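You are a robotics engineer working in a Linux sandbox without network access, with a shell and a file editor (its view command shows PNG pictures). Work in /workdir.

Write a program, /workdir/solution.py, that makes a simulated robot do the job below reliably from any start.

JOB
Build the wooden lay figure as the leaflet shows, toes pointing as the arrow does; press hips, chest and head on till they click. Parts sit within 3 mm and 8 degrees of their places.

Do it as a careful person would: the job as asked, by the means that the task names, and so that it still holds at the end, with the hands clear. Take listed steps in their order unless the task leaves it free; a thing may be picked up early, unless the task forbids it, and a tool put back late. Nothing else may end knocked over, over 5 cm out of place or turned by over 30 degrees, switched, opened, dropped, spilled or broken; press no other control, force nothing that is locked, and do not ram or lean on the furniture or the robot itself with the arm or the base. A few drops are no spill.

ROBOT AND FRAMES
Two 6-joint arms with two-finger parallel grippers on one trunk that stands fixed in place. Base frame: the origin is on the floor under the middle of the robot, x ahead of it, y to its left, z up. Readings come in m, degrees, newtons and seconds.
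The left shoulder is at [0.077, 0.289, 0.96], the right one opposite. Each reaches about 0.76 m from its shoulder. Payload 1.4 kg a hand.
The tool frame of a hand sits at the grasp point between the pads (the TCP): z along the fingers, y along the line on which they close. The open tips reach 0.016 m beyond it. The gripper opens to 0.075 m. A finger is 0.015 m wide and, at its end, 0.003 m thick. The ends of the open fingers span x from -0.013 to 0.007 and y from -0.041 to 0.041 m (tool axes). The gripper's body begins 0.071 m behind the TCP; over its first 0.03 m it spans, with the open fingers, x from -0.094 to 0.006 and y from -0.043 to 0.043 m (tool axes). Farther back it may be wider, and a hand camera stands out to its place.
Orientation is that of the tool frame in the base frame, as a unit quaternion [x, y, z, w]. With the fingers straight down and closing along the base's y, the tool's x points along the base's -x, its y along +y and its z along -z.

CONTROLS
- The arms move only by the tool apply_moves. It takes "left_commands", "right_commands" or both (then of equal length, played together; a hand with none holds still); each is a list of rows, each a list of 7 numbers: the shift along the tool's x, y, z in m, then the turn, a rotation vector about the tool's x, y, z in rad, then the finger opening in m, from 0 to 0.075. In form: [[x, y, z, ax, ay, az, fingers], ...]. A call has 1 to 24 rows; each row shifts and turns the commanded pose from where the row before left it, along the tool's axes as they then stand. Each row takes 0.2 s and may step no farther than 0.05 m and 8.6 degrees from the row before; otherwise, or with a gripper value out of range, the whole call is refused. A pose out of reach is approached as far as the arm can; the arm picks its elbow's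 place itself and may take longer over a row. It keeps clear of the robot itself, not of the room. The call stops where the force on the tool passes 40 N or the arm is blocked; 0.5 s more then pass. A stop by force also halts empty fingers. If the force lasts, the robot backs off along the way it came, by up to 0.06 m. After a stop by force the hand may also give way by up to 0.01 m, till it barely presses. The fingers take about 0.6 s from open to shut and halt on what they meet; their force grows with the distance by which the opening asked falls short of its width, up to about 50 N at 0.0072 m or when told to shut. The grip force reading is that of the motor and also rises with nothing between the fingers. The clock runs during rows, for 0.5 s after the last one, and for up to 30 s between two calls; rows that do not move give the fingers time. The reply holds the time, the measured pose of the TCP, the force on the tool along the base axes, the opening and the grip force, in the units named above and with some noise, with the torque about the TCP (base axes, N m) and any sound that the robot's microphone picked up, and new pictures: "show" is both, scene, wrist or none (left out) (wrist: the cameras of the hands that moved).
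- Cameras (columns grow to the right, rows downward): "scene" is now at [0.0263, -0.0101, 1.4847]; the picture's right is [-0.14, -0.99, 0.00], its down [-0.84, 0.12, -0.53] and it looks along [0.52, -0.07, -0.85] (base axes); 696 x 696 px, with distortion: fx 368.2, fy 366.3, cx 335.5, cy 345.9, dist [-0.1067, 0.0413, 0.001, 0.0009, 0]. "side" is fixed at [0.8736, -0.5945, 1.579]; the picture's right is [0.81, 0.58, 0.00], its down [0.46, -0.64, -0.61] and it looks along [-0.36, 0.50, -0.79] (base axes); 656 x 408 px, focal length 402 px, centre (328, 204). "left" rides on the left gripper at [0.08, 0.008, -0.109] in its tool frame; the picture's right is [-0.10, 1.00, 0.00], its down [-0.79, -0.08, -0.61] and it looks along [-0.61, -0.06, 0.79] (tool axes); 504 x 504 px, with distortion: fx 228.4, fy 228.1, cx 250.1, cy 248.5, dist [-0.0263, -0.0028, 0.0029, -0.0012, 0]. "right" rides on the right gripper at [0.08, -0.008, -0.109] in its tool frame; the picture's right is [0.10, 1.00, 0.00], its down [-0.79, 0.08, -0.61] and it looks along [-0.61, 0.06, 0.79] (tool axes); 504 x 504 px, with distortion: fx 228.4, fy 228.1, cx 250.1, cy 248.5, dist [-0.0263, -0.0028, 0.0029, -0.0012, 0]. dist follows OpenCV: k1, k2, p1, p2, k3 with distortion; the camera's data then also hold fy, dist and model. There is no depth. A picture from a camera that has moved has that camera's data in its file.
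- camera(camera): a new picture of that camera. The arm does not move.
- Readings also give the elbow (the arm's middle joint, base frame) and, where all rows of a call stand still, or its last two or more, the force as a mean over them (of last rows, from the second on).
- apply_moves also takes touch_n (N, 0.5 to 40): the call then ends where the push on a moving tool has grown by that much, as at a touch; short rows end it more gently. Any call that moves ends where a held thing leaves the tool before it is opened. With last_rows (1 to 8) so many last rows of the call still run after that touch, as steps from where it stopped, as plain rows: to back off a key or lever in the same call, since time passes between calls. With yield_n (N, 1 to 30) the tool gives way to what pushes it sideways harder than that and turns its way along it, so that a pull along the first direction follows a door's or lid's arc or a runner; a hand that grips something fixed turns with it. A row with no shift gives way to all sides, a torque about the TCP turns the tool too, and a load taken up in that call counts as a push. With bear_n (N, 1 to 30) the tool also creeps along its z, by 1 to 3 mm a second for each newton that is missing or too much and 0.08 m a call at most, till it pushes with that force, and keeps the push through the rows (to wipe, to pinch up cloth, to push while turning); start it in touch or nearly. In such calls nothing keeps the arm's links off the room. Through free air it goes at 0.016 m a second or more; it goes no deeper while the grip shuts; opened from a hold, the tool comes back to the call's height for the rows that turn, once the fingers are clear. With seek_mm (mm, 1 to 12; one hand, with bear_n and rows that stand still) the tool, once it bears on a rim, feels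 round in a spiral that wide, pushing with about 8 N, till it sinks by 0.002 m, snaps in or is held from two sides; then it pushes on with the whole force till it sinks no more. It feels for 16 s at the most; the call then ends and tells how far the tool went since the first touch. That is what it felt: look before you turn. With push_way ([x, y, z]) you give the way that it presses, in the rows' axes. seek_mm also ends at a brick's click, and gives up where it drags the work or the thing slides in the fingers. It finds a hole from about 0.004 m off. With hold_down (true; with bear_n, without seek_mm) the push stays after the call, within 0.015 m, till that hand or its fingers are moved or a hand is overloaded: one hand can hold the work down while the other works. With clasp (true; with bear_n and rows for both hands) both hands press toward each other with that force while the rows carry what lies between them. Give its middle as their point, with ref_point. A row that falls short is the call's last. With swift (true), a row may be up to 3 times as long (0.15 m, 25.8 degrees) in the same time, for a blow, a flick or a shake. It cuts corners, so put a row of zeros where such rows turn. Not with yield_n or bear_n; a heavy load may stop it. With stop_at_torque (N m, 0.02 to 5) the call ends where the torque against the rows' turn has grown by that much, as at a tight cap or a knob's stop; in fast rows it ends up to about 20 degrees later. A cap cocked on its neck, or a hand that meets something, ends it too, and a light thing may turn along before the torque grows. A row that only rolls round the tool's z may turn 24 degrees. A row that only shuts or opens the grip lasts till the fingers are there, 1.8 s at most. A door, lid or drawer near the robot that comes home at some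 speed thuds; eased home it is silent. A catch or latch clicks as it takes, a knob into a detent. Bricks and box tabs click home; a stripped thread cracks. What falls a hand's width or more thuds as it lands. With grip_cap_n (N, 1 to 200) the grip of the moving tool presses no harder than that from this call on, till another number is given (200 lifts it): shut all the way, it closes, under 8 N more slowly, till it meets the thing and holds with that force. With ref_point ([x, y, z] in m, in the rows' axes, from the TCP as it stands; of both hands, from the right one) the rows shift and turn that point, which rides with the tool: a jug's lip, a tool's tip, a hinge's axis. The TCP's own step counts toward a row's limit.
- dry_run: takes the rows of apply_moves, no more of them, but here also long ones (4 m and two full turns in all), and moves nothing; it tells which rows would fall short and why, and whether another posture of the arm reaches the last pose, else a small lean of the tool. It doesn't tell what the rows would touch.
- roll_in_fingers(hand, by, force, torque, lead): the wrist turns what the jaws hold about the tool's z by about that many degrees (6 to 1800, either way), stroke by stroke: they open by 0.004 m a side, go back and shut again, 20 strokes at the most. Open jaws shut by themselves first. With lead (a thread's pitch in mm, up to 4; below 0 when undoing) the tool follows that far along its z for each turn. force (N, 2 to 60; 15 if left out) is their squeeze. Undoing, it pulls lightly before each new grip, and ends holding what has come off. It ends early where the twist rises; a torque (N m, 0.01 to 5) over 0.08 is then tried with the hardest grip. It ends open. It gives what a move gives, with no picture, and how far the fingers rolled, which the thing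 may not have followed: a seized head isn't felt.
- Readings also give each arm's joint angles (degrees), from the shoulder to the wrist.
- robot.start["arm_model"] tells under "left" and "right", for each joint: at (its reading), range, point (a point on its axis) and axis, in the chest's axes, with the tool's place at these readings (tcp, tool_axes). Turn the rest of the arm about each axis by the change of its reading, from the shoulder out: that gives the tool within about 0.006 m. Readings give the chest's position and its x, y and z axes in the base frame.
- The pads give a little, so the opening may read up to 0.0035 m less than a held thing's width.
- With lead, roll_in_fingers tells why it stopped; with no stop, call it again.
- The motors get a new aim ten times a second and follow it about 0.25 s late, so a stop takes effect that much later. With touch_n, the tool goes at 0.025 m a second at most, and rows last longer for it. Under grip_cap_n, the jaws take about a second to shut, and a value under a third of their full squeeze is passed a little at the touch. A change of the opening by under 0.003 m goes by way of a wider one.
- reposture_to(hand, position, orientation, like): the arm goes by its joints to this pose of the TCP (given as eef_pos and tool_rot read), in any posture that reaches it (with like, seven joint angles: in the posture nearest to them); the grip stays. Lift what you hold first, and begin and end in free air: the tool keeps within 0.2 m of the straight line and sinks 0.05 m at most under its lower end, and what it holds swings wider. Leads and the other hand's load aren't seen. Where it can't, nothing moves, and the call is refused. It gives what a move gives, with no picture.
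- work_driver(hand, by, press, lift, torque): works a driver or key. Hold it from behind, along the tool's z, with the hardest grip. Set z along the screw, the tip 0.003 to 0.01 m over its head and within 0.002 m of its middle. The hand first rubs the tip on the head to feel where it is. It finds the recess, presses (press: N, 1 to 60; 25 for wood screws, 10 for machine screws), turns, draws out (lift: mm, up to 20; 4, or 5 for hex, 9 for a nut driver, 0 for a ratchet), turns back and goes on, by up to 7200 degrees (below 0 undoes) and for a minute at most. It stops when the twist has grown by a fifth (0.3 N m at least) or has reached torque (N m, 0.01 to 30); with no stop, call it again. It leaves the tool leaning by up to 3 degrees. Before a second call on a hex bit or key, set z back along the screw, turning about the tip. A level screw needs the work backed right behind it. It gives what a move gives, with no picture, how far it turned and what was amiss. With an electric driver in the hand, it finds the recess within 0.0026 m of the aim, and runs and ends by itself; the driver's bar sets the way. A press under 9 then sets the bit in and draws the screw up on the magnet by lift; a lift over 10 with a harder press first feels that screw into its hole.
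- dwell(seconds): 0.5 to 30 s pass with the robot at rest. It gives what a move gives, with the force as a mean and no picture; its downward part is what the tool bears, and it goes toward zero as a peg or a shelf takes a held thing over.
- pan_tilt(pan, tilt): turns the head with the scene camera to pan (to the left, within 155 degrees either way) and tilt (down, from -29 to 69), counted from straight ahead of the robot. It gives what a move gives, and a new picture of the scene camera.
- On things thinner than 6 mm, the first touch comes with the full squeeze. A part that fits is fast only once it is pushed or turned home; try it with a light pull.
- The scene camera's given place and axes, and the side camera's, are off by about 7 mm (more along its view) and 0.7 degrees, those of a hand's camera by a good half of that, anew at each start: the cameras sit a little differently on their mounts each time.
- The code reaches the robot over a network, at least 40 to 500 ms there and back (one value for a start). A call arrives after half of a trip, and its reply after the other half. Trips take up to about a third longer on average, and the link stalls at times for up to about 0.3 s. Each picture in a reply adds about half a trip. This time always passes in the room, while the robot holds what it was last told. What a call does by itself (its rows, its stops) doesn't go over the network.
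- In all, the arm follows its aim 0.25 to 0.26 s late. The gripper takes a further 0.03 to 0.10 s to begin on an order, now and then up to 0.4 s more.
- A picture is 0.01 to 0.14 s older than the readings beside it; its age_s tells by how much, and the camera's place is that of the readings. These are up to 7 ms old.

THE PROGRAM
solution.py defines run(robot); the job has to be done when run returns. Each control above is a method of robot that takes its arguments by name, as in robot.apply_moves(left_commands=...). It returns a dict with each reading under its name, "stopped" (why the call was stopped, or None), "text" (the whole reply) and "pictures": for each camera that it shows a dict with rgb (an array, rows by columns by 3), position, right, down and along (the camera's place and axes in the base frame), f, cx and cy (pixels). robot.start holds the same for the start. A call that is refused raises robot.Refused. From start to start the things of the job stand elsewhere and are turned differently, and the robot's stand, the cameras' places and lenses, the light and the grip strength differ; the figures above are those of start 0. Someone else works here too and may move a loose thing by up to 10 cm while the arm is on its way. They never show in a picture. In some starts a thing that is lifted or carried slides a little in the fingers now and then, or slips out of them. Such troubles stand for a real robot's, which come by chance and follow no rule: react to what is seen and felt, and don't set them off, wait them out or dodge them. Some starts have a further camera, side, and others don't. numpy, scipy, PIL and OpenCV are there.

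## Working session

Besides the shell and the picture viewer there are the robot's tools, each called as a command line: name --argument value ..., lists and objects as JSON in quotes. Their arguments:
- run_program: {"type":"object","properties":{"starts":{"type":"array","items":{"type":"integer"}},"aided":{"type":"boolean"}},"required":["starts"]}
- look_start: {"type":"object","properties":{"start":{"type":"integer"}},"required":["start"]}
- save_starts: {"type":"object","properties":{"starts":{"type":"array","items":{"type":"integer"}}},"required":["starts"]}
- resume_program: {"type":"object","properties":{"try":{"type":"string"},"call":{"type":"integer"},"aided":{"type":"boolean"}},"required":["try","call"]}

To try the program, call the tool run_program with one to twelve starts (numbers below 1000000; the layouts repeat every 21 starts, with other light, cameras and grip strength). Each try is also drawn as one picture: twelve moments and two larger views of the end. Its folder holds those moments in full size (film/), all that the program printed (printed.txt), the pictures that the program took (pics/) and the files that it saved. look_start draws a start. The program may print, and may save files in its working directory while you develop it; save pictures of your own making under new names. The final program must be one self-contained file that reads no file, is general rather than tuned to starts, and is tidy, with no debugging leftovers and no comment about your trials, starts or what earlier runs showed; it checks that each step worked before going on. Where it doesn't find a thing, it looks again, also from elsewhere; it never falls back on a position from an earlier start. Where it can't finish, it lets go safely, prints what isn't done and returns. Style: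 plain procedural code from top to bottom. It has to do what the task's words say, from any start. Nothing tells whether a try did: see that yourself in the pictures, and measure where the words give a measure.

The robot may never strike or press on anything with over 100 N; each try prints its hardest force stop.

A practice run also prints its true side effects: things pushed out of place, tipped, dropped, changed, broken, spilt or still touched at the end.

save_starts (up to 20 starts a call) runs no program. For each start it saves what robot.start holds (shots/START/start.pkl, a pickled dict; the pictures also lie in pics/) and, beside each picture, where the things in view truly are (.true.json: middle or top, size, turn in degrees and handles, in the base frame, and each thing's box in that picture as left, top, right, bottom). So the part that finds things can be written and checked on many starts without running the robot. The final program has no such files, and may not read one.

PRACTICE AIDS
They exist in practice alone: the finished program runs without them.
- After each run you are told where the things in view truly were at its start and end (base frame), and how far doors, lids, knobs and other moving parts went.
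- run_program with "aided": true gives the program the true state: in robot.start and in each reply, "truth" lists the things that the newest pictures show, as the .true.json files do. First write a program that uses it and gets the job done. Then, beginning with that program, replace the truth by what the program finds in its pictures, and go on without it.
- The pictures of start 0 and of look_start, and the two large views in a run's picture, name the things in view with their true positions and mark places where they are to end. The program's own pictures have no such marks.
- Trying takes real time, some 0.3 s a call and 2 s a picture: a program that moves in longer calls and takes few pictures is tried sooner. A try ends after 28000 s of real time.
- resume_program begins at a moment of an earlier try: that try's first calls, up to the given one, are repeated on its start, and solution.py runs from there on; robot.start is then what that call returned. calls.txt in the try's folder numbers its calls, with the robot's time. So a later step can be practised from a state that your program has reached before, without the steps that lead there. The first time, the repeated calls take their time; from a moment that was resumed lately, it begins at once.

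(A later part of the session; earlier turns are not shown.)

View /workdir/view/leaf.png

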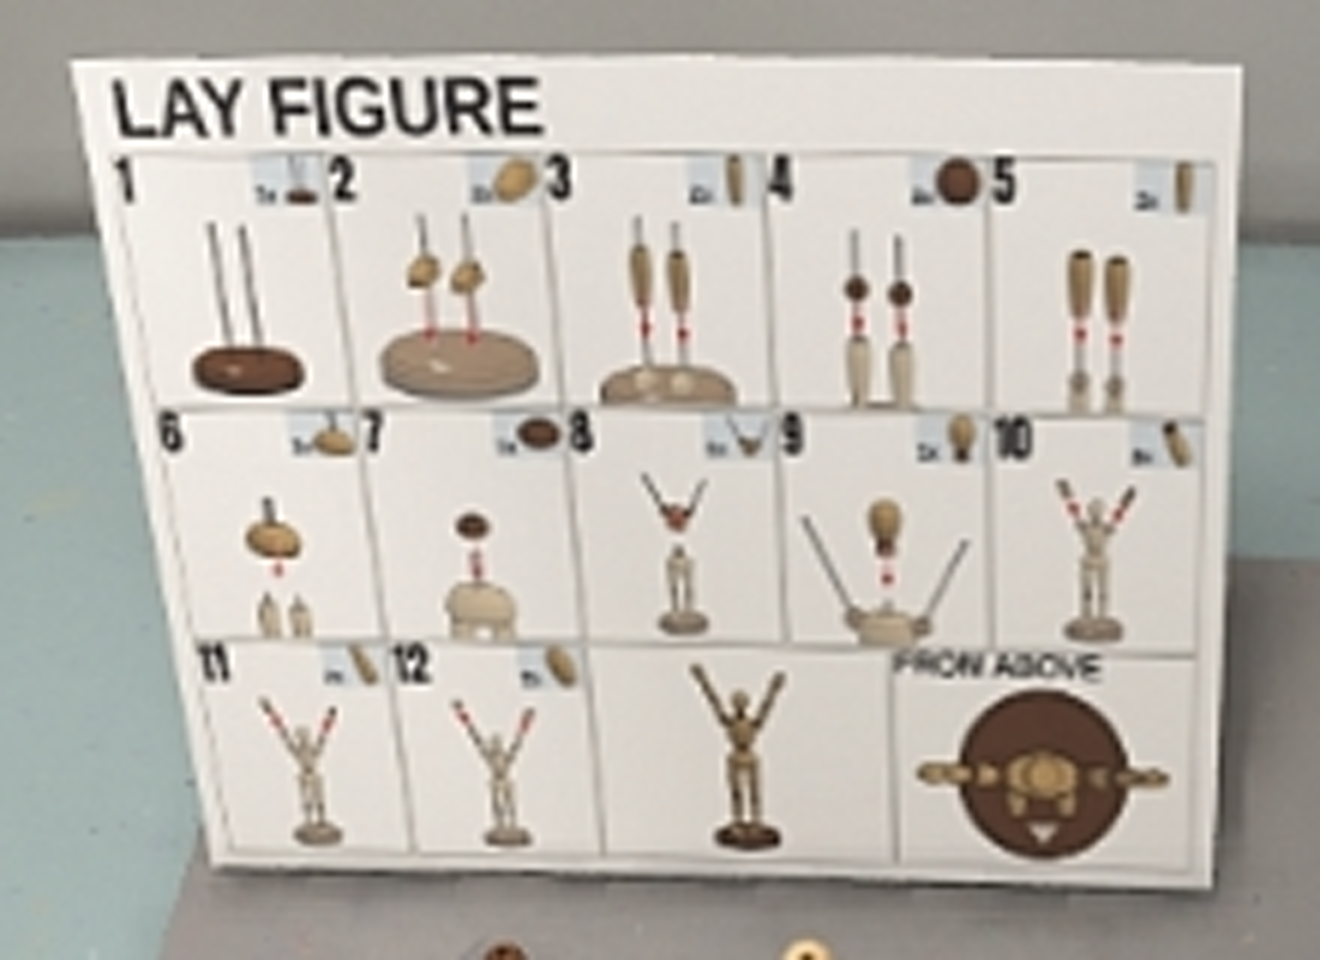

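View /workdir/view/m1.png

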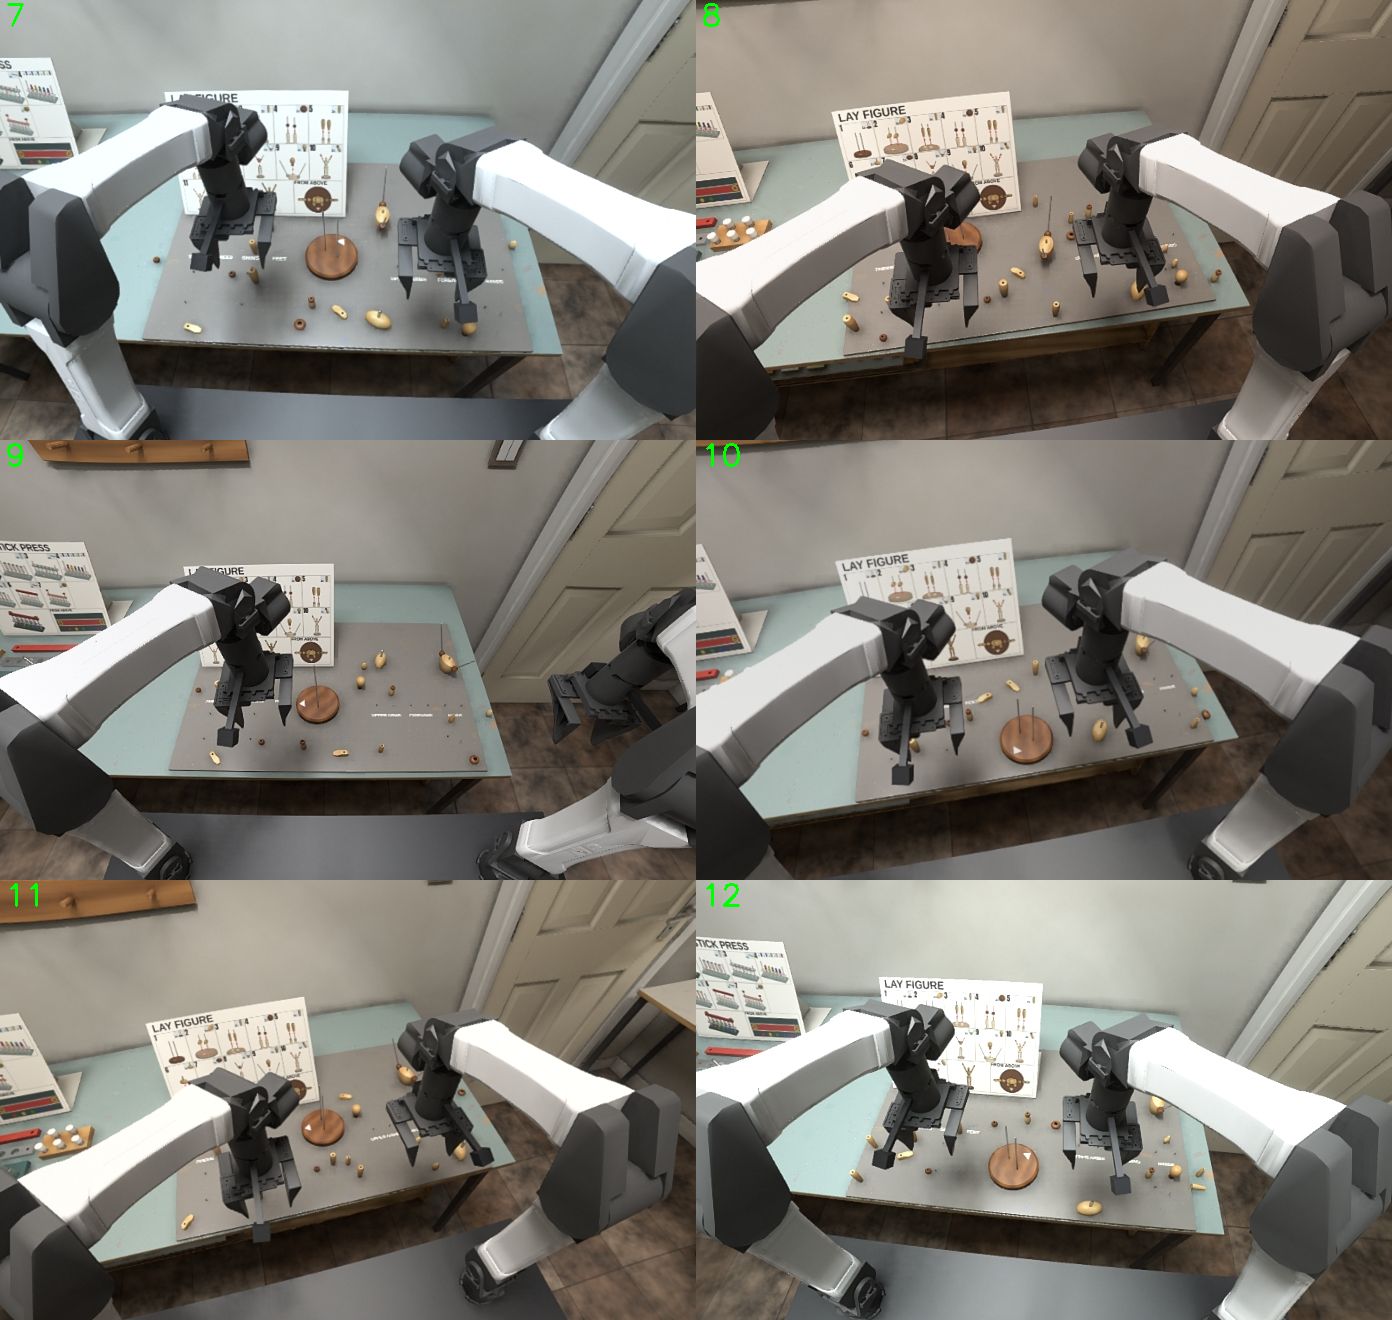

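View /workdir/view/m2.png

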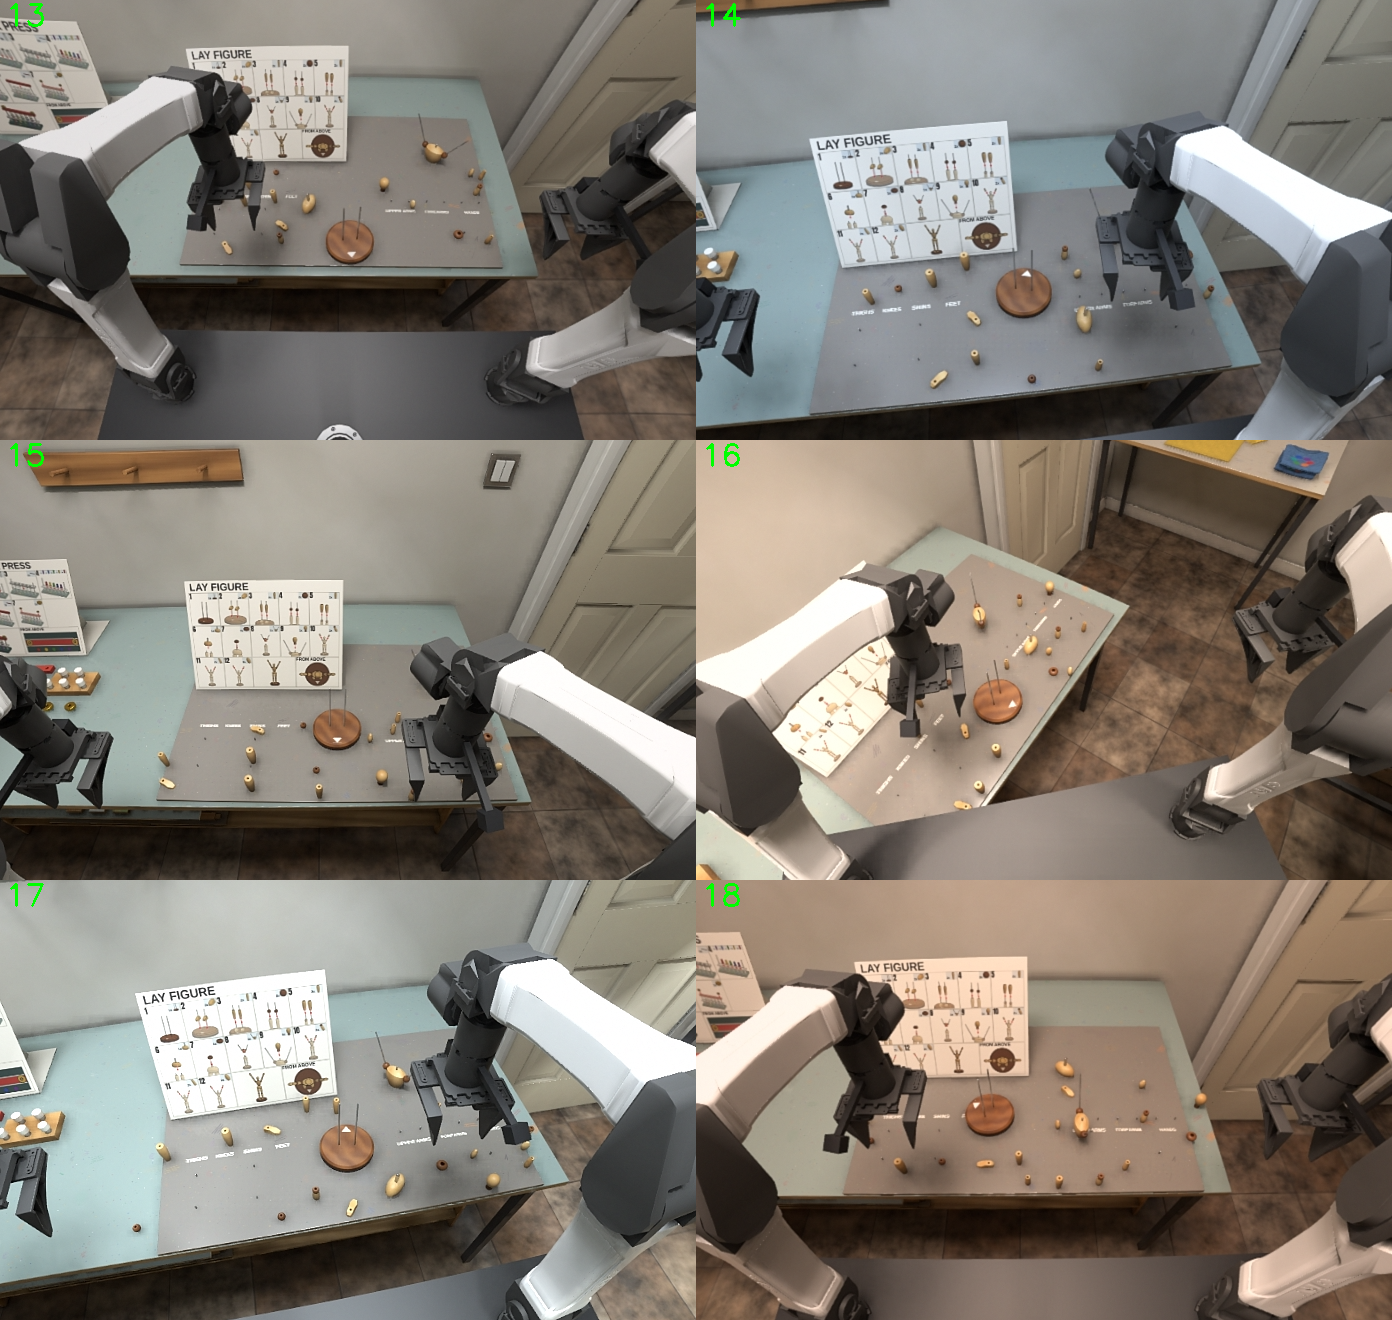

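```bash
cd /workdir; cat > solution.py <<'E'
import numpy as np, time, os, sys, pickle
from scipy.spatial.transform import Rotation as Rot

def run(robot):
    print(os.getcwd(), os.listdir('.'), sys.version, os.cpu_count())
    print([a for a in dir(robot) if not a.startswith('_')])
    print(robot.start.keys())
    print(robot.start.get('truth'))
    st = robot.start
    def show(r, h='left'):
        print(r['time'], r[h+'_eef_pos'], np.round(Rot.from_quat(r[h+'_tool_rot']).as_euler('xyz', degrees=True),2), r[h+'_contact_force'], r[h+'_joint angles'], r['stopped'])
    show(st)
    t=time.time()
    for k in range(2):
        r = robot.apply_moves(left_commands=[[0,0,0,0,0,0,0.075]]*2); show(r)
    print(r['text'])
    for d in ([-0.03,0,0],[0.03,0,0],[0,0.03,0],[0,-0.03,0],[0,0,-0.03],[0,0,0.03]):
        r = robot.apply_moves(left_commands=[d+[0,0,0,0.075]]*3); show(r)
        r = robot.apply_moves(left_commands=[[0,0,0,0,0,0,0.075]]*2); show(r)
    print('real', time.time()-t)
    for d in ([-0.001,0,0],[0.001,0,0],[0,0.001,0],[0,-0.001,0],[0,0,-0.001],[0,0,0.001]):
        print(d)
        for k in range(6):
            r = robot.apply_moves(left_commands=[d+[0,0,0,0.075]]); show(r)
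    print('real', time.time()-t)
    r = robot.dry_run(left_commands=[[0,0,-0.5,0,0,0,0.075]]); print(r)
    r = robot.camera(camera='left'); print(r['text'], r.keys(), r.get('truth'))
    print('real', time.time()-t)
    r = robot.pan_tilt(pan=0, tilt=50); print(r['text'])
    print('real', time.time()-t)
E
```

```text
(no output)
```

run_program --starts '[0]' --aided true

```text
start 0: the program ran to its end; ended at 47 s after 53 calls; force stops 0; side effects: none; picture: runs/002_start0/film.png
truly, at the start (base frame, m): figure stand middle [0.558, 0.063, 0.82], turned 174.0 degrees; waist ball middle [0.474, -0.109, 0.746], turned 147.0 degrees; wooden foot middle [0.448, 0.022, 0.745], turned -137.0 degrees; wooden shin middle [0.455, 0.082, 0.763], turned 85.0 degrees; knee ball middle [0.453, -0.067, 0.746], turned 142.0 degrees; wooden thigh middle [0.462, 0.282, 0.766], turned -128.0 degrees; wooden upper arm middle [0.402, -0.265, 0.76], turned 102.0 degrees; wooden forearm middle [0.68, -0.273, 0.756], turned 101.0 degrees; wooden hand middle [0.734, -0.27, 0.753], turned -39.0 degrees; wooden foot middle [0.625, -0.253, 0.745], turned -4.0 degrees; wooden shin middle [0.697, -0.132, 0.763], turned 93.0 degrees; knee ball middle [0.388, -0.069, 0.746], turned 2.0 degrees; wooden thigh middle [0.468, 0.19, 0.766], turned 153.0 degrees; wooden upper arm middle [0.405, -0.353, 0.76], turned 118.0 degrees; wooden forearm middle [0.412, -0.099, 0.756], turned 77.0 degrees; wooden hand middle [0.754, -0.302, 0.753], turned 118.0 degrees
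truly, at the end (base frame, m): figure stand middle [0.558, 0.063, 0.82], turned 174.0 degrees; waist ball middle [0.474, -0.109, 0.746], turned 147.0 degrees; wooden foot middle [0.448, 0.022, 0.745], turned -137.0 degrees; wooden shin middle [0.455, 0.082, 0.763], turned 85.0 degrees; knee ball middle [0.453, -0.067, 0.746], turned 142.0 degrees; wooden thigh middle [0.462, 0.282, 0.766], turned -128.0 degrees; wooden upper arm middle [0.402, -0.265, 0.76], turned 102.0 degrees; wooden forearm middle [0.68, -0.273, 0.756], turned 101.0 degrees; wooden hand middle [0.734, -0.27, 0.753], turned -39.0 degrees; wooden foot middle [0.625, -0.253, 0.745], turned -4.0 degrees; wooden shin middle [0.697, -0.132, 0.763], turned 93.0 degrees; knee ball middle [0.388, -0.069, 0.746], turned 2.0 degrees; wooden thigh middle [0.468, 0.19, 0.766], turned 153.0 degrees; wooden upper arm middle [0.405, -0.353, 0.76], turned 118.0 degrees; wooden forearm middle [0.412, -0.099, 0.756], turned 77.0 degrees; wooden hand middle [0.754, -0.302, 0.753], turned 118.0 degrees
453, -0.067, 0.746], 'size': [0.018, 0.018, 0.014], 'yaw': 142.0, 'tilt': 0, 'foot_top_z': [0.739, 0.753]}, {'name': 'wooden thigh', 'centre': [0.462, 0.282, 0.766], 'size': [0.022, 0.022, 0.054], 'yaw': -128.0, 'tilt': 0, 'foot_top_z': [0.739, 0.793]}, {'name': 'wooden upper arm', 'centre': [0.402, -0.265, 0.76], 'size': [0.016, 0.016, 0.042], 'yaw': 102.0, 'tilt': 0, 'foot_top_z': [0.739, 0.781]}, {'name': 'wooden forearm', 'centre': [0.68, -0.273, 0.756], 'size': [0.014, 0.014, 0.035], 'yaw': 101.0, 'tilt': 0, 'foot_top_z': [0.739, 0.774]}, {'name': 'wooden hand', 'centre': [0.734, -0.27, 0.753], 'size': [0.018, 0.013, 0.029], 'yaw': -39.0, 'tilt': 0, 'foot_top_z': [0.739, 0.768]}, {'name': 'wooden foot', 'centre':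 [0.625, -0.253, 0.745], 'size': [0.018, 0.042, 0.013], 'yaw': -4.0, 'tilt': 0, 'foot_top_z': [0.739, 0.752]}, {'name': 'wooden shin', 'centre': [0.697, -0.132, 0.763], 'size': [0.017, 0.017, 0.049], 'yaw': 93.0, 'tilt': 0, 'foot_top_z': [0.739, 0.788]}, {'name': 'knee ball', 'centre': [0.388, -0.069, 0.746], 'size': [0.018, 0.018, 0.014], 'yaw': 2.0, 'tilt': 0, 'foot_top_z': [0.739, 0.753]}, {'name': 'wooden thigh', 'centre': [0.468, 0.19, 0.766], 'size': [0.022, 0.022, 0.054], 'yaw': 153.0, 'tilt': 0, 'foot_top_z': [0.739, 0.793]}, {'name': 'wooden upper arm', 'centre': [0.405, -0.353, 0.76], 'size': [0.016, 0.016, 0.042], 'yaw': 118.0, 'tilt': 0, 'foot_top_z': [0.739, 0.781]}, {'name': 'wooden forearm', 'centre': [0.412, -0.099, 0.756], 'size': [0.014, 0.014, 0.035], 'yaw': 77.0, 'tilt': 0, 'foot_top_z': [0.739, 0.774]}, {'name': 'wooden hand', 'centre': [0.754, -0.302, 0.753], 'size': [0.018, 0.013, 0.029], 'yaw': 118.0, 'tilt': 0, 'foot_top_z': [0.739, 0.768]}]
real 41.67606520652771
time: 47.1
left_eef_pos: [0.3144, 0.1122, 0.934]
left_tool_rot: [0.002, 1.0, -0.003, 0.0]
left_contact_force: [1.0, -0.8, 0.8]
left_ft_torque: [0.05, 0.01, -0.04]
left_opening: 0.0749
left_finger_force: 0.1
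left_joint angles: [32.1, 18.2, 0.0, 93.9, 67.7, 89.6, 31.9]
left_elbow: [0.1477, 0.2441, 1.2119]
right_eef_pos: [0.2508, -0.476, 0.9909]
right_tool_rot: [0.002, 1.0, -0.01, -0.001]
right_contact_force: [-0.2, -0.1, 0.6]
right_ft_torque: [-0.03, -0.01, 0.0]
right_opening: 0.0749
right_finger_force: 0.1
right_joint angles: [-36.4, 4.1, 0.0, 97.8, 77.5, 91.0, -36.2]
right_elbow: [0.0918, -0.3224, 1.2266]
chest position: [0.0001, 0.0002, 0.9599]
chest axes: [[1.0, 0.0, 0.0], [0.0, 1.0, 0.0], [0.0, 0.0, 1.0]]
head pan, tilt: [0.1, 50.0]
real 44.15825343132019
```

```bash
cd /workdir; ls -R runs/002_start0; cut -c1-600 runs/002_start0/printed.txt | head -130; head -5 runs/002_start0/calls.txt
```

```text
runs/002_start0:
calls.txt
film
film.png
pics
printed.txt
solution.py

runs/002_start0/film:
00_0s.png
01_6s.png
02_11s.png
03_16s.png
04_22s.png
05_28s.png
06_28s.png
07_34s.png
08_40s.png
09_46s.png
10_47s.png
11_47s.png

runs/002_start0/pics:
000_left.json
000_left.png
000_right.json
000_right.png
000_scene.json
000_scene.png
000_side.json
000_side.png
060_left.json
060_left.png
061_scene.json
061_scene.png
/workdir/runs/002_start0 ['.link', 'solution.py', 'printed.txt', 'pics'] 3.13.15 (main, Aug  5 2026, 12:25:43) [GCC 15.3.0] 2
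['Refused', 'start']
dict_keys(['stopped', 'text', 'time', 'left_eef_pos', 'left_tool_rot', 'left_contact_force', 'left_ft_torque', 'left_opening', 'left_finger_force', 'left_joint angles', 'left_elbow', 'right_eef_pos', 'right_tool_rot', 'right_contact_force', 'right_ft_torque', 'right_opening', 'right_finger_force', 'right_joint angles', 'right_elbow', 'chest position', 'chest axes', 'head pan, tilt', 'truth', 'pictures', 'arm_model'])
[{'name': 'figure stand', 'centre': [0.558, 0.063, 0.82], 'size': [0.124, 0.124, 0.163], 'yaw': 174.0, 'tilt': 0, 'foot_top_z': [0.739, 0.902]}, {'name': 'waist ball', 'centre': [0.474, -0.109, 0.746], 'size': [0.027, 0.027, 0.014], 'yaw': 147.0, 'tilt': 0, 'foot_top_z': [0.739, 0.753]}, {'name': 'wooden foot', 'centre': [0.448, 0.022, 0.745], 'size': [0.018, 0.042, 0.013], 'yaw': -137.0, 'tilt': 0, 'foot_top_z': [0.739, 0.752]}, {'name': 'wooden shin', 'centre': [0.455, 0.082, 0.763], 'size': [0.017, 0.017, 0.049], 'yaw': 85.0, 'tilt': 0, 'foot_top_z': [0.739, 0.788]}, {'name': 'knee ball', '
0.0 [0.3137, 0.1121, 0.9616] [-1.7966e+02 -1.1000e-01  1.7977e+02] [0.0, -0.3, -1.2] [32.1, 17.6, 0.0, 88.4, 73.9, 89.7, 32.0] None
1.0 [0.3137, 0.1121, 0.9616] [-1.7966e+02 -1.1000e-01  1.7977e+02] [0.1, 0.0, 0.1] [32.1, 17.6, 0.0, 88.4, 73.9, 89.6, 31.9] None
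2.1 [0.3137, 0.1121, 0.9616] [-1.7966e+02 -1.1000e-01  1.7977e+02] [0.6, 0.6, -0.9] [32.1, 17.6, 0.0, 88.4, 73.9, 89.6, 31.9] None
time: 2.1
left_eef_pos: [0.3137, 0.1121, 0.9616]
left_tool_rot: [0.002, 1.0, -0.003, -0.001]
left_contact_force: [0.6, 0.6, -0.9]
left_mean force: [0.13, -0.12, -0.07]
left_ft_torque: [0.01, -0.01, -0.01]
left_opening: 0.0749
left_finger_force: 0.0
left_joint angles: [32.1, 17.6, 0.0, 88.4, 73.9, 89.6, 31.9]
left_elbow: [0.1425, 0.2468, 1.2113]
right_eef_pos: [0.2508, -0.476, 0.9909]
right_tool_rot: [0.002, 1.0, -0.01, -0.001]
right_contact_force: [0.5, 0.5, 0.7]
right_mean force: [0.17, -0.11, 0.3]
right_ft_torque: [0.01, -0.01, -0.01]
right_opening: 0.0749
right_finger_force: 0.1
right_joint angles: [-36.3, 4.1, 0.0, 97.8, 77.5, 91.0, -36.2]
right_elbow: [0.0918, -0.3224, 1.2266]
left joints allow a turn about the tool's z of: [160.0, -80.0]
chest position: [0.0001, 0.0002, 0.9599]
chest axes: [[1.0, 0.0, 0.0], [0.0, 1.0, 0.0], [0.0, 0.0, 1.0]]
head pan, tilt: [-7.9, 58.2]
3.3 [0.4018, 0.112, 0.9642] [-1.7966e+02  1.1000e-01 -1.8000e+02] [-8.0, 3.1, -3.6] [25.9, 36.8, 0.0, 59.4, 83.5, 89.7, 25.8] None
4.3 [0.4024, 0.1115, 0.965] [-179.66    0.23 -180.  ] [-2.2, 0.4, -1.0] [25.9, 36.9, 0.0, 59.1, 83.7, 89.7, 25.9] None
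5.6 [0.3128, 0.1128, 0.9611] [-179.77   -0.46  179.66] [2.9, -2.1, 1.1] [32.1, 17.7, 0.0, 88.4, 74.1, 89.7, 31.8] None
6.6 [0.3125, 0.1129, 0.9611] [-179.88   -0.46  179.66] [0.6, -0.8, 0.6] [32.1, 17.7, 0.0, 88.4, 74.2, 89.6, 31.8] None
7.8 [0.314, 0.2034, 0.9609] [-179.89   -0.34  180.  ] [2.2, -0.7, 2.2] [17.9, 9.4, 0.0, 98.8, 72.0, 89.8, 17.8] None
8.8 [0.3138, 0.2034, 0.9608] [180.    -0.46 180.  ] [0.6, -1.3, -0.5] [17.9, 9.4, 0.0, 98.8, 72.1, 89.9, 17.9] None
10.1 [0.3122, 0.1125, 0.9615] [-1.7954e+02  1.2000e-01  1.7966e+02] [-0.4, 0.4, 0.7] [32.2, 17.0, 0.0, 89.2, 73.4, 89.7, 31.9] None
11.1 [0.3123, 0.1124, 0.9615] [-179.54    0.23  179.66] [-0.3, 0.4, -1.1] [32.2, 17.0, 0.0, 89.2, 73.4, 89.6, 31.9] None
12.3 [0.313, 0.1138, 1.0205] [-179.66    0.    179.77] [-1.3, 2.1, -0.4] [31.9, 18.2, 0.0, 74.0, 87.5, 89.6, 31.7] None
13.4 [0.3131, 0.1138, 1.0206] [-179.66    0.    179.77] [-1.7, 0.9, -0.7] [31.9, 18.2, 0.0, 74.0, 87.5, 89.6, 31.7] None
14.6 [0.3159, 0.111, 0.9354] [-179.43    0.34  179.77] [1.0, -1.2, 2.2] [32.1, 18.1, 0.0, 93.5, 67.7, 89.6, 31.9] None
15.6 [0.3157, 0.1112, 0.9356] [-179.43    0.34  179.77] [0.1, -0.5, 0.4] [32.1, 18.1, 0.0, 93.5, 67.7, 89.6, 31.9] None
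real 13.274685382843018
[-0.001, 0, 0]
16.5 [0.3149, 0.1109, 0.9349] [-179.66    0.    179.77] [-3.4, 2.8, -1.7] [32.2, 18.4, 0.0, 93.5, 67.9, 89.6, 31.9] None
17.3 [0.3159, 0.1112, 0.934] [-179.66    0.    179.77] [-1.9, 2.1, -0.7] [32.1, 18.5, 0.0, 93.4, 67.8, 89.6, 31.9] None
18.1 [0.317, 0.1109, 0.9336] [-179.66    0.    179.89] [-0.8, 0.8, -0.1] [32.0, 18.8, 0.0, 93.2, 67.8, 89.6, 31.9] None
19.0 [0.3173, 0.1111, 0.9332] [-1.7966e+02 -1.1000e-01  1.7989e+02] [-2.5, 0.7, 0.3] [32.0, 18.9, 0.0, 93.2, 67.8, 89.6, 31.9] None
19.8 [0.3186, 0.1109, 0.9327] [-1.7966e+02 -1.1000e-01  1.7989e+02] [-2.1, 1.1, 0.2] [31.9, 19.1, 0.0, 93.0, 67.8, 89.6, 31.8] None
20.6 [0.3195, 0.1107, 0.9332] [-179.66    0.    179.89] [-1.4, 0.7, -0.6] [31.8, 19.3, 0.0, 92.7, 67.9, 89.7, 31.7] None
[0.001, 0, 0]
21.5 [0.3193, 0.1104, 0.9333] [-179.66    0.    179.89] [-0.6, -0.3, -1.0] [31.9, 19.2, 0.0, 92.7, 67.9, 89.6, 31.8] None
22.3 [0.3184, 0.1105, 0.9324] [-1.7966e+02 -1.1000e-01  1.7977e+02] [1.3, -0.6, 0.9] [32.0, 19.2, 0.0, 92.9, 67.8, 89.6, 31.8] None
23.1 [0.3184, 0.1107, 0.9324] [-1.7966e+02 -1.1000e-01  1.7977e+02] [1.0, 0.3, 1.0] [31.9, 19.2, 0.0, 92.9, 67.8, 89.6, 31.8] None
23.9 [0.3169, 0.1108, 0.9317] [-179.77   -0.34  179.77] [0.6, -0.2, 0.6] [32.0, 19.2, 0.0, 93.2, 67.8, 89.6, 31.8] None
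24.8 [0.3162, 0.111, 0.9321] [-179.77   -0.34  179.66] [4.4, -2.0, -0.7] [32.0, 19.0, 0.0, 93.3, 67.8, 89.6, 31.8] None
25.6 [0.3152, 0.1118, 0.9315] [-179.77   -0.34  179.77] [1.2, -1.2, 0.6] [32.0, 18.8, 0.0, 93.6, 67.8, 89.6, 31.8] None
[0, 0.001, 0]
26.4 [0.3145, 0.1125, 0.9308] [-179.77   -0.34  179.77] [1.5, -0.8, -0.6] [32.0, 18.7, 0.0, 94.1, 67.5, 89.6, 31.8] None
27.3 [0.3143, 0.1131, 0.9306] [-179.88   -0.46  179.77] [1.2, -0.9, 0.4] [31.9, 18.6, 0.0, 94.2, 67.5, 89.6, 31.7] None
28.1 [0.3144, 0.1135, 0.9314] [-179.77   -0.34  179.88] [1.5, -0.9, 1.7] [31.8, 18.4, 0.0, 94.2, 67.5, 89.6, 31.7] None
28.9 [0.3134, 0.1142, 0.9307] [-179.77   -0.46  179.88] [0.4, -0.7, -1.0] [31.8, 18.2, 0.0, 94.7, 67.3, 89.6, 31.7] None
29.8 [0.313, 0.1153, 0.9306] [-179.88   -0.46  179.88] [-1.7, 0.8, -2.1] [31.7, 18.2, 0.0, 94.8, 67.4, 89.7, 31.6] None
30.6 [0.3131, 0.116, 0.9307] [-179.77   -0.46  179.88] [-1.9, 1.5, -1.2] [31.6, 18.0, 0.0, 95.0, 67.3, 89.7, 31.5] None
[0, -0.001, 0]
31.4 [0.3133, 0.1162, 0.9307] [-179.77   -0.46  179.88] [0.0, -0.3, -0.7] [31.6, 18.0, 0.0, 95.0, 67.3, 89.7, 31.5] None
32.3 [0.313, 0.1157, 0.9307] [-179.77   -0.46  179.77] [-0.1, 1.0, -0.7] [31.7, 18.0, 0.0, 95.0, 67.3, 89.7, 31.5] None
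33.1 [0.3127, 0.1152, 0.9308] [-179.77   -0.46  179.77] [-0.1, 1.3, -0.8] [31.8, 18.0, 0.0, 94.9, 67.3, 89.6, 31.6] None
33.9 [0.3137, 0.1138, 0.9318] [-179.77   -0.23  179.66] [-0.6, 1.2, -0.2] [31.8, 18.0, 0.0, 94.6, 67.3, 89.6, 31.6] None
34.8 [0.314, 0.1132, 0.9319] [-1.7966e+02 -1.1000e-01  1.7966e+02] [-0.5, 0.9, 0.2] [31.9, 18.1, 0.0, 94.4, 67.3, 89.6, 31.7] None
35.6 [0.3138, 0.1121, 0.9324] [-179.66    0.    179.66] [-1.2, 2.0, -1.5] [32.1, 18.1, 0.0, 94.4, 67.3, 89.6, 31.8] None
[0, 0, -0.001]
36.4 [0.3135, 0.1124, 0.9327] [-1.7966e+02 -1.1000e-01  1.7966e+02] [-1.0, 1.0, -0.6] [32.1, 18.1, 0.0, 94.2, 67.5, 89.6, 31.8] None
37.2 [0.3144, 0.1118, 0.934] [-179.66    0.    179.66] [-1.3, 0.2, -0.3] [32.1, 18.2, 0.0, 93.9, 67.7, 89.6, 31.8] None
38.1 [0.3145, 0.1115, 0.9349] [-179.66    0.    179.66] [-0.3, 1.1, -1.5] [32.1, 18.2, 0.0, 93.7, 67.9, 89.6, 31.8] None
38.9 [0.3144, 0.1127, 0.9361] [-1.7966e+02 -1.1000e-01  1.7977e+02] [1.1, -1.0, 0.1] [32.0, 18.1, 0.0, 93.6, 68.2, 89.6, 31.7] None
39.7 [0.3137, 0.1118, 0.937] [-179.77   -0.23  179.66] [-1.3, 1.3, -0.9] [32.2, 18.1, 0.0, 93.3, 68.6, 89.6, 31.9] None
40.6 [0.3139, 0.1119, 0.9368] [-179.77   -0.23  179.66] [-0.3, 0.5, -0.5] [32.1, 18.2, 0.0, 93.3, 68.5, 89.6, 31.9] None
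[0, 0, 0.001]
41.4 [0.3142, 0.1122, 0.9371] [-1.7977e+02 -1.1000e-01  1.7977e+02] [-1.3, -0.5, -1.0] [32.0, 18.2, 0.0, 93.3, 68.5, 89.6, 31.8] None
42.2 [0.3144, 0.1117, 0.9369] [-179.66    0.    179.66] [0.0, 0.6, 0.4] [32.1, 18.2, 0.0, 93.3, 68.4, 89.6, 31.8] None
43.1 [0.3143, 0.1118, 0.9369] [-179.66    0.    179.77] [0.5, 0.0, -0.4] [32.1, 18.2, 0.0, 93.3, 68.4, 89.6, 31.8] None
43.9 [0.3149, 0.1116, 0.9361] [-179.66    0.    179.77] [1.0, -0.3, 0.3] [32.1, 18.2, 0.0, 93.4, 68.1, 89.6, 31.9] None
44.7 [0.3141, 0.1118, 0.9353] [-1.7966e+02 -1.1000e-01  1.7977e+02] [1.3, -0.7, 0.3] [32.1, 18.2, 0.0, 93.7, 68.0, 89.6, 31.9] None
45.6 [0.3144, 0.1119, 0.934] [-179.66    0.    179.66] [1.1, -0.9, 0.9] [32.1, 18.2, 0.0, 93.9, 67.7, 89.6, 31.9] None
real 39.63837218284607
{'stopped': None, 'text': 'left hand would fall short: row 1 (row 1: joint 4 at its end (1 is at the shoulder); short by 0.411 m and 0.0 degrees; no clear posture reaches the last pose from here)', 'left hand would fall short': 'row 1 (row 1: joint 4 at its end (1 is at the shoulder); short by 0.411 m and 0.0 degrees; no clear posture reaches the last pose from here)', 'truth': [{'name': 'figure stand', 'centre': [0.558, 0.063, 0.82], 'size': [0.124, 0.124, 0.163], 'yaw': 174.0, 'tilt': 0, 'foot_top_z': [0.739, 0.902]}, {'name': 'waist ball', 'centre': [0.474, -0.109, 0.746], 'size': [0.027, 0
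taken dict_keys(['stopped', 'text', 'taken', 'truth', 'pictures']) [{'name': 'figure stand', 'centre': [0.558, 0.063, 0.82], 'size': [0.124, 0.124, 0.163], 'yaw': 174.0, 'tilt': 0, 'foot_top_z': [0.739, 0.902]}, {'name': 'waist ball', 'centre': [0.474, -0.109, 0.746], 'size': [0.027, 0.027, 0.014], 'yaw': 147.0, 'tilt': 0, 'foot_top_z': [0.739, 0.753]}, {'name': 'wooden foot', 'centre': [0.448, 0.022, 0.745], 'size': [0.018, 0.042, 0.013], 'yaw': -137.0, 'tilt': 0, 'foot_top_z': [0.739, 0.752]}, {'name': 'wooden shin', 'centre': [0.455, 0.082, 0.763], 'size': [0.017, 0.017, 0.049], 'yaw': 85.0
real 41.67606520652771
time: 47.1
left_eef_pos: [0.3144, 0.1122, 0.934]
left_tool_rot: [0.002, 1.0, -0.003, 0.0]
left_contact_force: [1.0, -0.8, 0.8]
left_ft_torque: [0.05, 0.01, -0.04]
left_opening: 0.0749
left_finger_force: 0.1
left_joint angles: [32.1, 18.2, 0.0, 93.9, 67.7, 89.6, 31.9]
left_elbow: [0.1477, 0.2441, 1.2119]
right_eef_pos: [0.2508, -0.476, 0.9909]
right_tool_rot: [0.002, 1.0, -0.01, -0.001]
right_contact_force: [-0.2, -0.1, 0.6]
right_ft_torque: [-0.03, -0.01, 0.0]
right_opening: 0.0749
right_finger_force: 0.1
right_joint angles: [-36.4, 4.1, 0.0, 97.8, 77.5, 91.0, -36.2]
right_elbow: [0.0918, -0.3224, 1.2266]
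chest position: [0.0001, 0.0002, 0.9599]
chest axes: [[1.0, 0.0, 0.0], [0.0, 1.0, 0.0], [0.0, 0.0, 1.0]]
head pan, tilt: [0.1, 50.0]
real 44.15825343132019
1 1.0 s apply_moves
2 2.1 s apply_moves
3 3.3 s apply_moves
4 4.3 s apply_moves
5 5.6 s apply_moves
```

```bash
cd /workdir; df -h . | tail -1; mkdir -p dev; cat > dev/kin.py <<'E'
import numpy as np
from scipy.spatial.transform import Rotation as Rot
UP = np.array([0., 0., 1.])
def unit(v):
    v = np.asarray(v, float); return v / np.linalg.norm(v)
def rot(axis, deg):
    return Rot.from_rotvec(unit(axis) * np.radians(deg)).as_matrix()
def fk_model(m, q, chest):
    R = np.eye(3); t = np.zeros(3)
    for i in range(7):
        ax = np.array(m['axis'][i])
        if np.linalg.norm(ax) < .5: continue
        Ri = rot(ax, q[i] - m['at'][i]); p = np.array(m['point'][i])
        t = t + R @ (p - Ri @ p); R = R @ Ri
    return R @ np.array(m['tcp']) + t + chest, R @ np.array(m['tool_axes']).T
E
cat > /tmp/a.py <<'E'
import sys; sys.path.insert(0,'/workdir/dev')
from kin import *
import pickle, json, glob
np.set_printoptions(precision=4, suppress=True, linewidth=160)
for s in (0,1,5):
  d=pickle.load(open(f'shots/{s}/start.pkl','rb'))
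  for h in ('left','right'):
    m=d['arm_model'][h]
    # zero configuration
    q0=[0,0,0,0,0,90,0]
    R=np.eye(3); t=np.zeros(3)
    print(s,h)
    for i in range(7):
        ax=np.array(m['axis'][i])
        if np.linalg.norm(ax)<.5: continue
        p=np.array(m['point'][i])
        if s==0: print('  ',i,R@p+t,R@ax)
        Ri=rot(ax,q0[i]-m['at'][i]); t=t+R@(p-Ri@p); R=R@Ri
    print('  tcp',R@np.array(m['tcp'])+t, (R@np.array(m['tool_axes']).T).T.ravel())
allr=[]
for s in range(20):
    T={}
    for f in glob.glob(f'shots/{s}/pics/*.true.json'):
        for t in json.load(open(f))['things']: T[(t['name'],tuple(t['centre']))]=t
    out=[]
    for t in T.values():
        c=np.array(t['centre']); r=min(np.hypot(c[0]-.06,c[1]-.3),np.hypot(c[0]-.06,c[1]+.3))
        out.append((round(r,3),t['name'].replace('wooden ',''),t['tilt'],t['foot_top_z'][0])); allr.append((r,c[0],c[1],t['name']))
    out.sort(reverse=True)
    print(s,[o[:2] for o in out[:6]],[o[:2] for o in out if o[1]=='figure stand'],set(o[2:] for o in out))
a=np.array([x[:3] for x in allr]); print(a.min(0),a.max(0)); print(np.histogram(a[:,0],bins=np.arange(.2,.76,.05)))
E
python3 /tmp/a.py
```

```text
/dev/vda        252G  1.5G   80G   2% /
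0 left
   0 [ 0.06    0.3    -0.0409] [ 0.  0. -1.]
   1 [ 0.08    0.2999 -0.    ] [0. 1. 0.]
   3 [0.08  0.3   0.264] [ 0.  1. -0.]
   4 [0.02   0.3    0.5089] [0. 1. 0.]
   5 [-0.0196  0.3     0.5829] [-1.      0.     -0.0002]
   6 [0.02   0.2999 0.6182] [ 0.0002  0.     -1.    ]
  tcp [0.0639 0.3    0.7492] [ 1.     -0.      0.0002  0.      1.      0.     -0.0002 -0.      1.    ]
0 right
   0 [ 0.06   -0.3    -0.0409] [0. 0. 1.]
   1 [ 0.08 -0.3   0.  ] [-0.0001  1.      0.    ]
   3 [ 0.08   -0.2999  0.264 ] [-0.0001  1.     -0.    ]
   4 [ 0.0201 -0.3     0.5089] [-0.0001  1.      0.    ]
   5 [-0.0195 -0.3     0.5829] [ 1.      0.0002 -0.0001]
   6 [ 0.0201 -0.3     0.6182] [0.0001 0.0001 1.    ]
  tcp [ 0.064  -0.3001  0.7491] [ 1.      0.0003 -0.0001 -0.0003  1.     -0.0001  0.0001  0.0001  1.    ]
1 left
  tcp [0.0639 0.2999 0.7493] [ 1.      0.0001  0.     -0.0001  1.      0.     -0.     -0.      1.    ]
1 right
  tcp [ 0.064  -0.3     0.7493] [ 1.      0.0002  0.     -0.0002  1.      0.     -0.     -0.      1.    ]
5 left
  tcp [0.0641 0.3    0.7493] [ 1.      0.      0.      0.      1.      0.     -0.0001 -0.      1.    ]
5 right
  tcp [ 0.0641 -0.3     0.7494] [ 1.     -0.0001 -0.0001  0.      1.     -0.0001  0.0001  0.0001  1.    ]
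0 [(np.float64(0.694), 'hand'), (np.float64(0.675), 'hand'), (np.float64(0.659), 'shin'), (np.float64(0.621), 'forearm'), (np.float64(0.567), 'foot'), (np.float64(0.552), 'figure stand')] [(np.float64(0.552), 'figure stand')] {(0, 0.739)}
1 [(np.float64(0.665), 'upper arm'), (np.float64(0.64), 'hand'), (np.float64(0.587), 'figure stand'), (np.float64(0.563), 'thigh'), (np.float64(0.53), 'knee ball'), (np.float64(0.52), 'upper arm')] [(np.float64(0.587), 'figure stand')] {(0, 0.73), (102, 0.725), (0, 0.739)}
2 [(np.float64(0.651), 'knee ball'), (np.float64(0.584), 'knee ball'), (np.float64(0.54), 'forearm'), (np.float64(0.531), 'shin'), (np.float64(0.514), 'figure stand'), (np.float64(0.513), 'foot')] [(np.float64(0.514), 'figure stand')] {(95, 0.727), (0, 0.739)}
3 [(np.float64(0.644), 'shin'), (np.float64(0.594), 'forearm'), (np.float64(0.589), 'forearm'), (np.float64(0.568), 'knee ball'), (np.float64(0.529), 'hand'), (np.float64(0.502), 'thigh')] [(np.float64(0.388), 'figure stand')] {(0, 0.73), (0, 0.739)}
4 [(np.float64(0.569), 'knee ball'), (np.float64(0.561), 'knee ball'), (np.float64(0.555), 'thigh'), (np.float64(0.504), 'upper arm'), (np.float64(0.503), 'shin'), (np.float64(0.495), 'foot')] [(np.float64(0.459), 'figure stand')] {(0, 0.73), (0, 0.739)}
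5 [(np.float64(0.611), 'forearm'), (np.float64(0.6), 'hand'), (np.float64(0.557), 'shin'), (np.float64(0.542), 'thigh'), (np.float64(0.518), 'shin'), (np.float64(0.504), 'figure stand')] [(np.float64(0.504), 'figure stand')] {(0, 0.73), (0, 0.739)}
6 [(np.float64(0.641), 'forearm'), (np.float64(0.631), 'waist ball'), (np.float64(0.576), 'hand'), (np.float64(0.557), 'shin'), (np.float64(0.549), 'figure stand'), (np.float64(0.509), 'thigh')] [(np.float64(0.549), 'figure stand')] {(0, 0.73), (0, 0.739)}
7 [(np.float64(0.578), 'forearm'), (np.float64(0.54), 'thigh'), (np.float64(0.52), 'figure stand'), (np.float64(0.51), 'shin'), (np.float64(0.509), 'hand'), (np.float64(0.499), 'hand')] [(np.float64(0.52), 'figure stand')] {(0, 0.73), (0, 0.739)}
8 [(np.float64(0.722), 'forearm'), (np.float64(0.643), 'upper arm'), (np.float64(0.635), 'forearm'), (np.float64(0.63), 'figure stand'), (np.float64(0.586), 'waist ball'), (np.float64(0.547), 'foot')] [(np.float64(0.63), 'figure stand')] {(0, 0.73), (0, 0.739)}
9 [(np.float64(0.61), 'hand'), (np.float64(0.535), 'thigh'), (np.float64(0.511), 'shin'), (np.float64(0.506), 'figure stand'), (np.float64(0.504), 'knee ball'), (np.float64(0.495), 'upper arm')] [(np.float64(0.506), 'figure stand')] {(0, 0.73), (0, 0.739)}
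10 [(np.float64(0.582), 'shin'), (np.float64(0.58), 'upper arm'), (np.float64(0.577), 'hand'), (np.float64(0.577), 'foot'), (np.float64(0.565), 'shin'), (np.float64(0.565), 'foot')] [(np.float64(0.434), 'figure stand')] {(0, 0.73), (38, 0.724), (0, 0.739)}
11 [(np.float64(0.62), 'foot'), (np.float64(0.615), 'waist ball'), (np.float64(0.592), 'knee ball'), (np.float64(0.588), 'upper arm'), (np.float64(0.546), 'figure stand'), (np.float64(0.534), 'upper arm')] [(np.float64(0.546), 'figure stand')] {(0, 0.73), (0, 0.739)}
12 [(np.float64(0.632), 'hand'), (np.float64(0.564), 'waist ball'), (np.float64(0.539), 'upper arm'), (np.float64(0.491), 'knee ball'), (np.float64(0.461), 'hand'), (np.float64(0.46), 'foot')] [(np.float64(0.406), 'figure stand')] {(0, 0.73), (94, 0.726), (0, 0.739)}
13 [(np.float64(0.609), 'knee ball'), (np.float64(0.601), 'hand'), (np.float64(0.598), 'forearm'), (np.float64(0.547), 'thigh'), (np.float64(0.536), 'upper arm'), (np.float64(0.51), 'shin')] [(np.float64(0.456), 'figure stand')] {(0, 0.739)}
14 [(np.float64(0.58), 'thigh'), (np.float64(0.558), 'upper arm'), (np.float64(0.546), 'hand'), (np.float64(0.538), 'waist ball'), (np.float64(0.517), 'thigh'), (np.float64(0.515), 'figure stand')] [(np.float64(0.515), 'figure stand')] {(0, 0.73), (42, 0.723), (0, 0.739)}
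15 [(np.float64(0.641), 'upper arm'), (np.float64(0.605), 'figure stand'), (np.float64(0.592), 'knee ball'), (np.float64(0.576), 'forearm'), (np.float64(0.546), 'foot'), (np.float64(0.543), 'forearm')] [(np.float64(0.605), 'figure stand')] {(0, 0.739)}
16 [(np.float64(0.735), 'upper arm'), (np.float64(0.572), 'upper arm'), (np.float64(0.572), 'forearm'), (np.float64(0.552), 'forearm'), (np.float64(0.536), 'knee ball'), (np.float64(0.526), 'hand')] [(np.float64(0.484), 'figure stand')] {(0, 0.739)}
17 [(np.float64(0.632), 'shin'), (np.float64(0.602), 'foot'), (np.float64(0.59), 'shin'), (np.float64(0.547), 'thigh'), (np.float64(0.524), 'forearm'), (np.float64(0.507), 'thigh')] [(np.float64(0.482), 'figure stand')] {(0, 0.73), (0, 0.739)}
18 [(np.float64(0.6), 'foot'), (np.float64(0.58), 'hand'), (np.float64(0.528), 'figure stand'), (np.float64(0.509), 'hand'), (np.float64(0.489), 'thigh'), (np.float64(0.471), 'upper arm')] [(np.float64(0.528), 'figure stand')] {(0, 0.739)}
19 [(np.float64(0.703), 'waist ball'), (np.float64(0.638), 'foot'), (np.float64(0.622), 'knee ball'), (np.float64(0.587), 'foot'), (np.float64(0.575), 'figure stand'), (np.float64(0.526), 'forearm')] [(np.float64(0.575), 'figure stand')] {(0, 0.739)}
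[ 0.2268  0.198  -0.586 ] [0.7347 0.77   0.466 ]
(array([ 1, 10, 25, 51, 57, 55, 53, 37, 23,  5,  3]), array([0.2 , 0.25, 0.3 , 0.35, 0.4 , 0.45, 0.5 , 0.55, 0.6 , 0.65, 0.7 , 0.75]))
```

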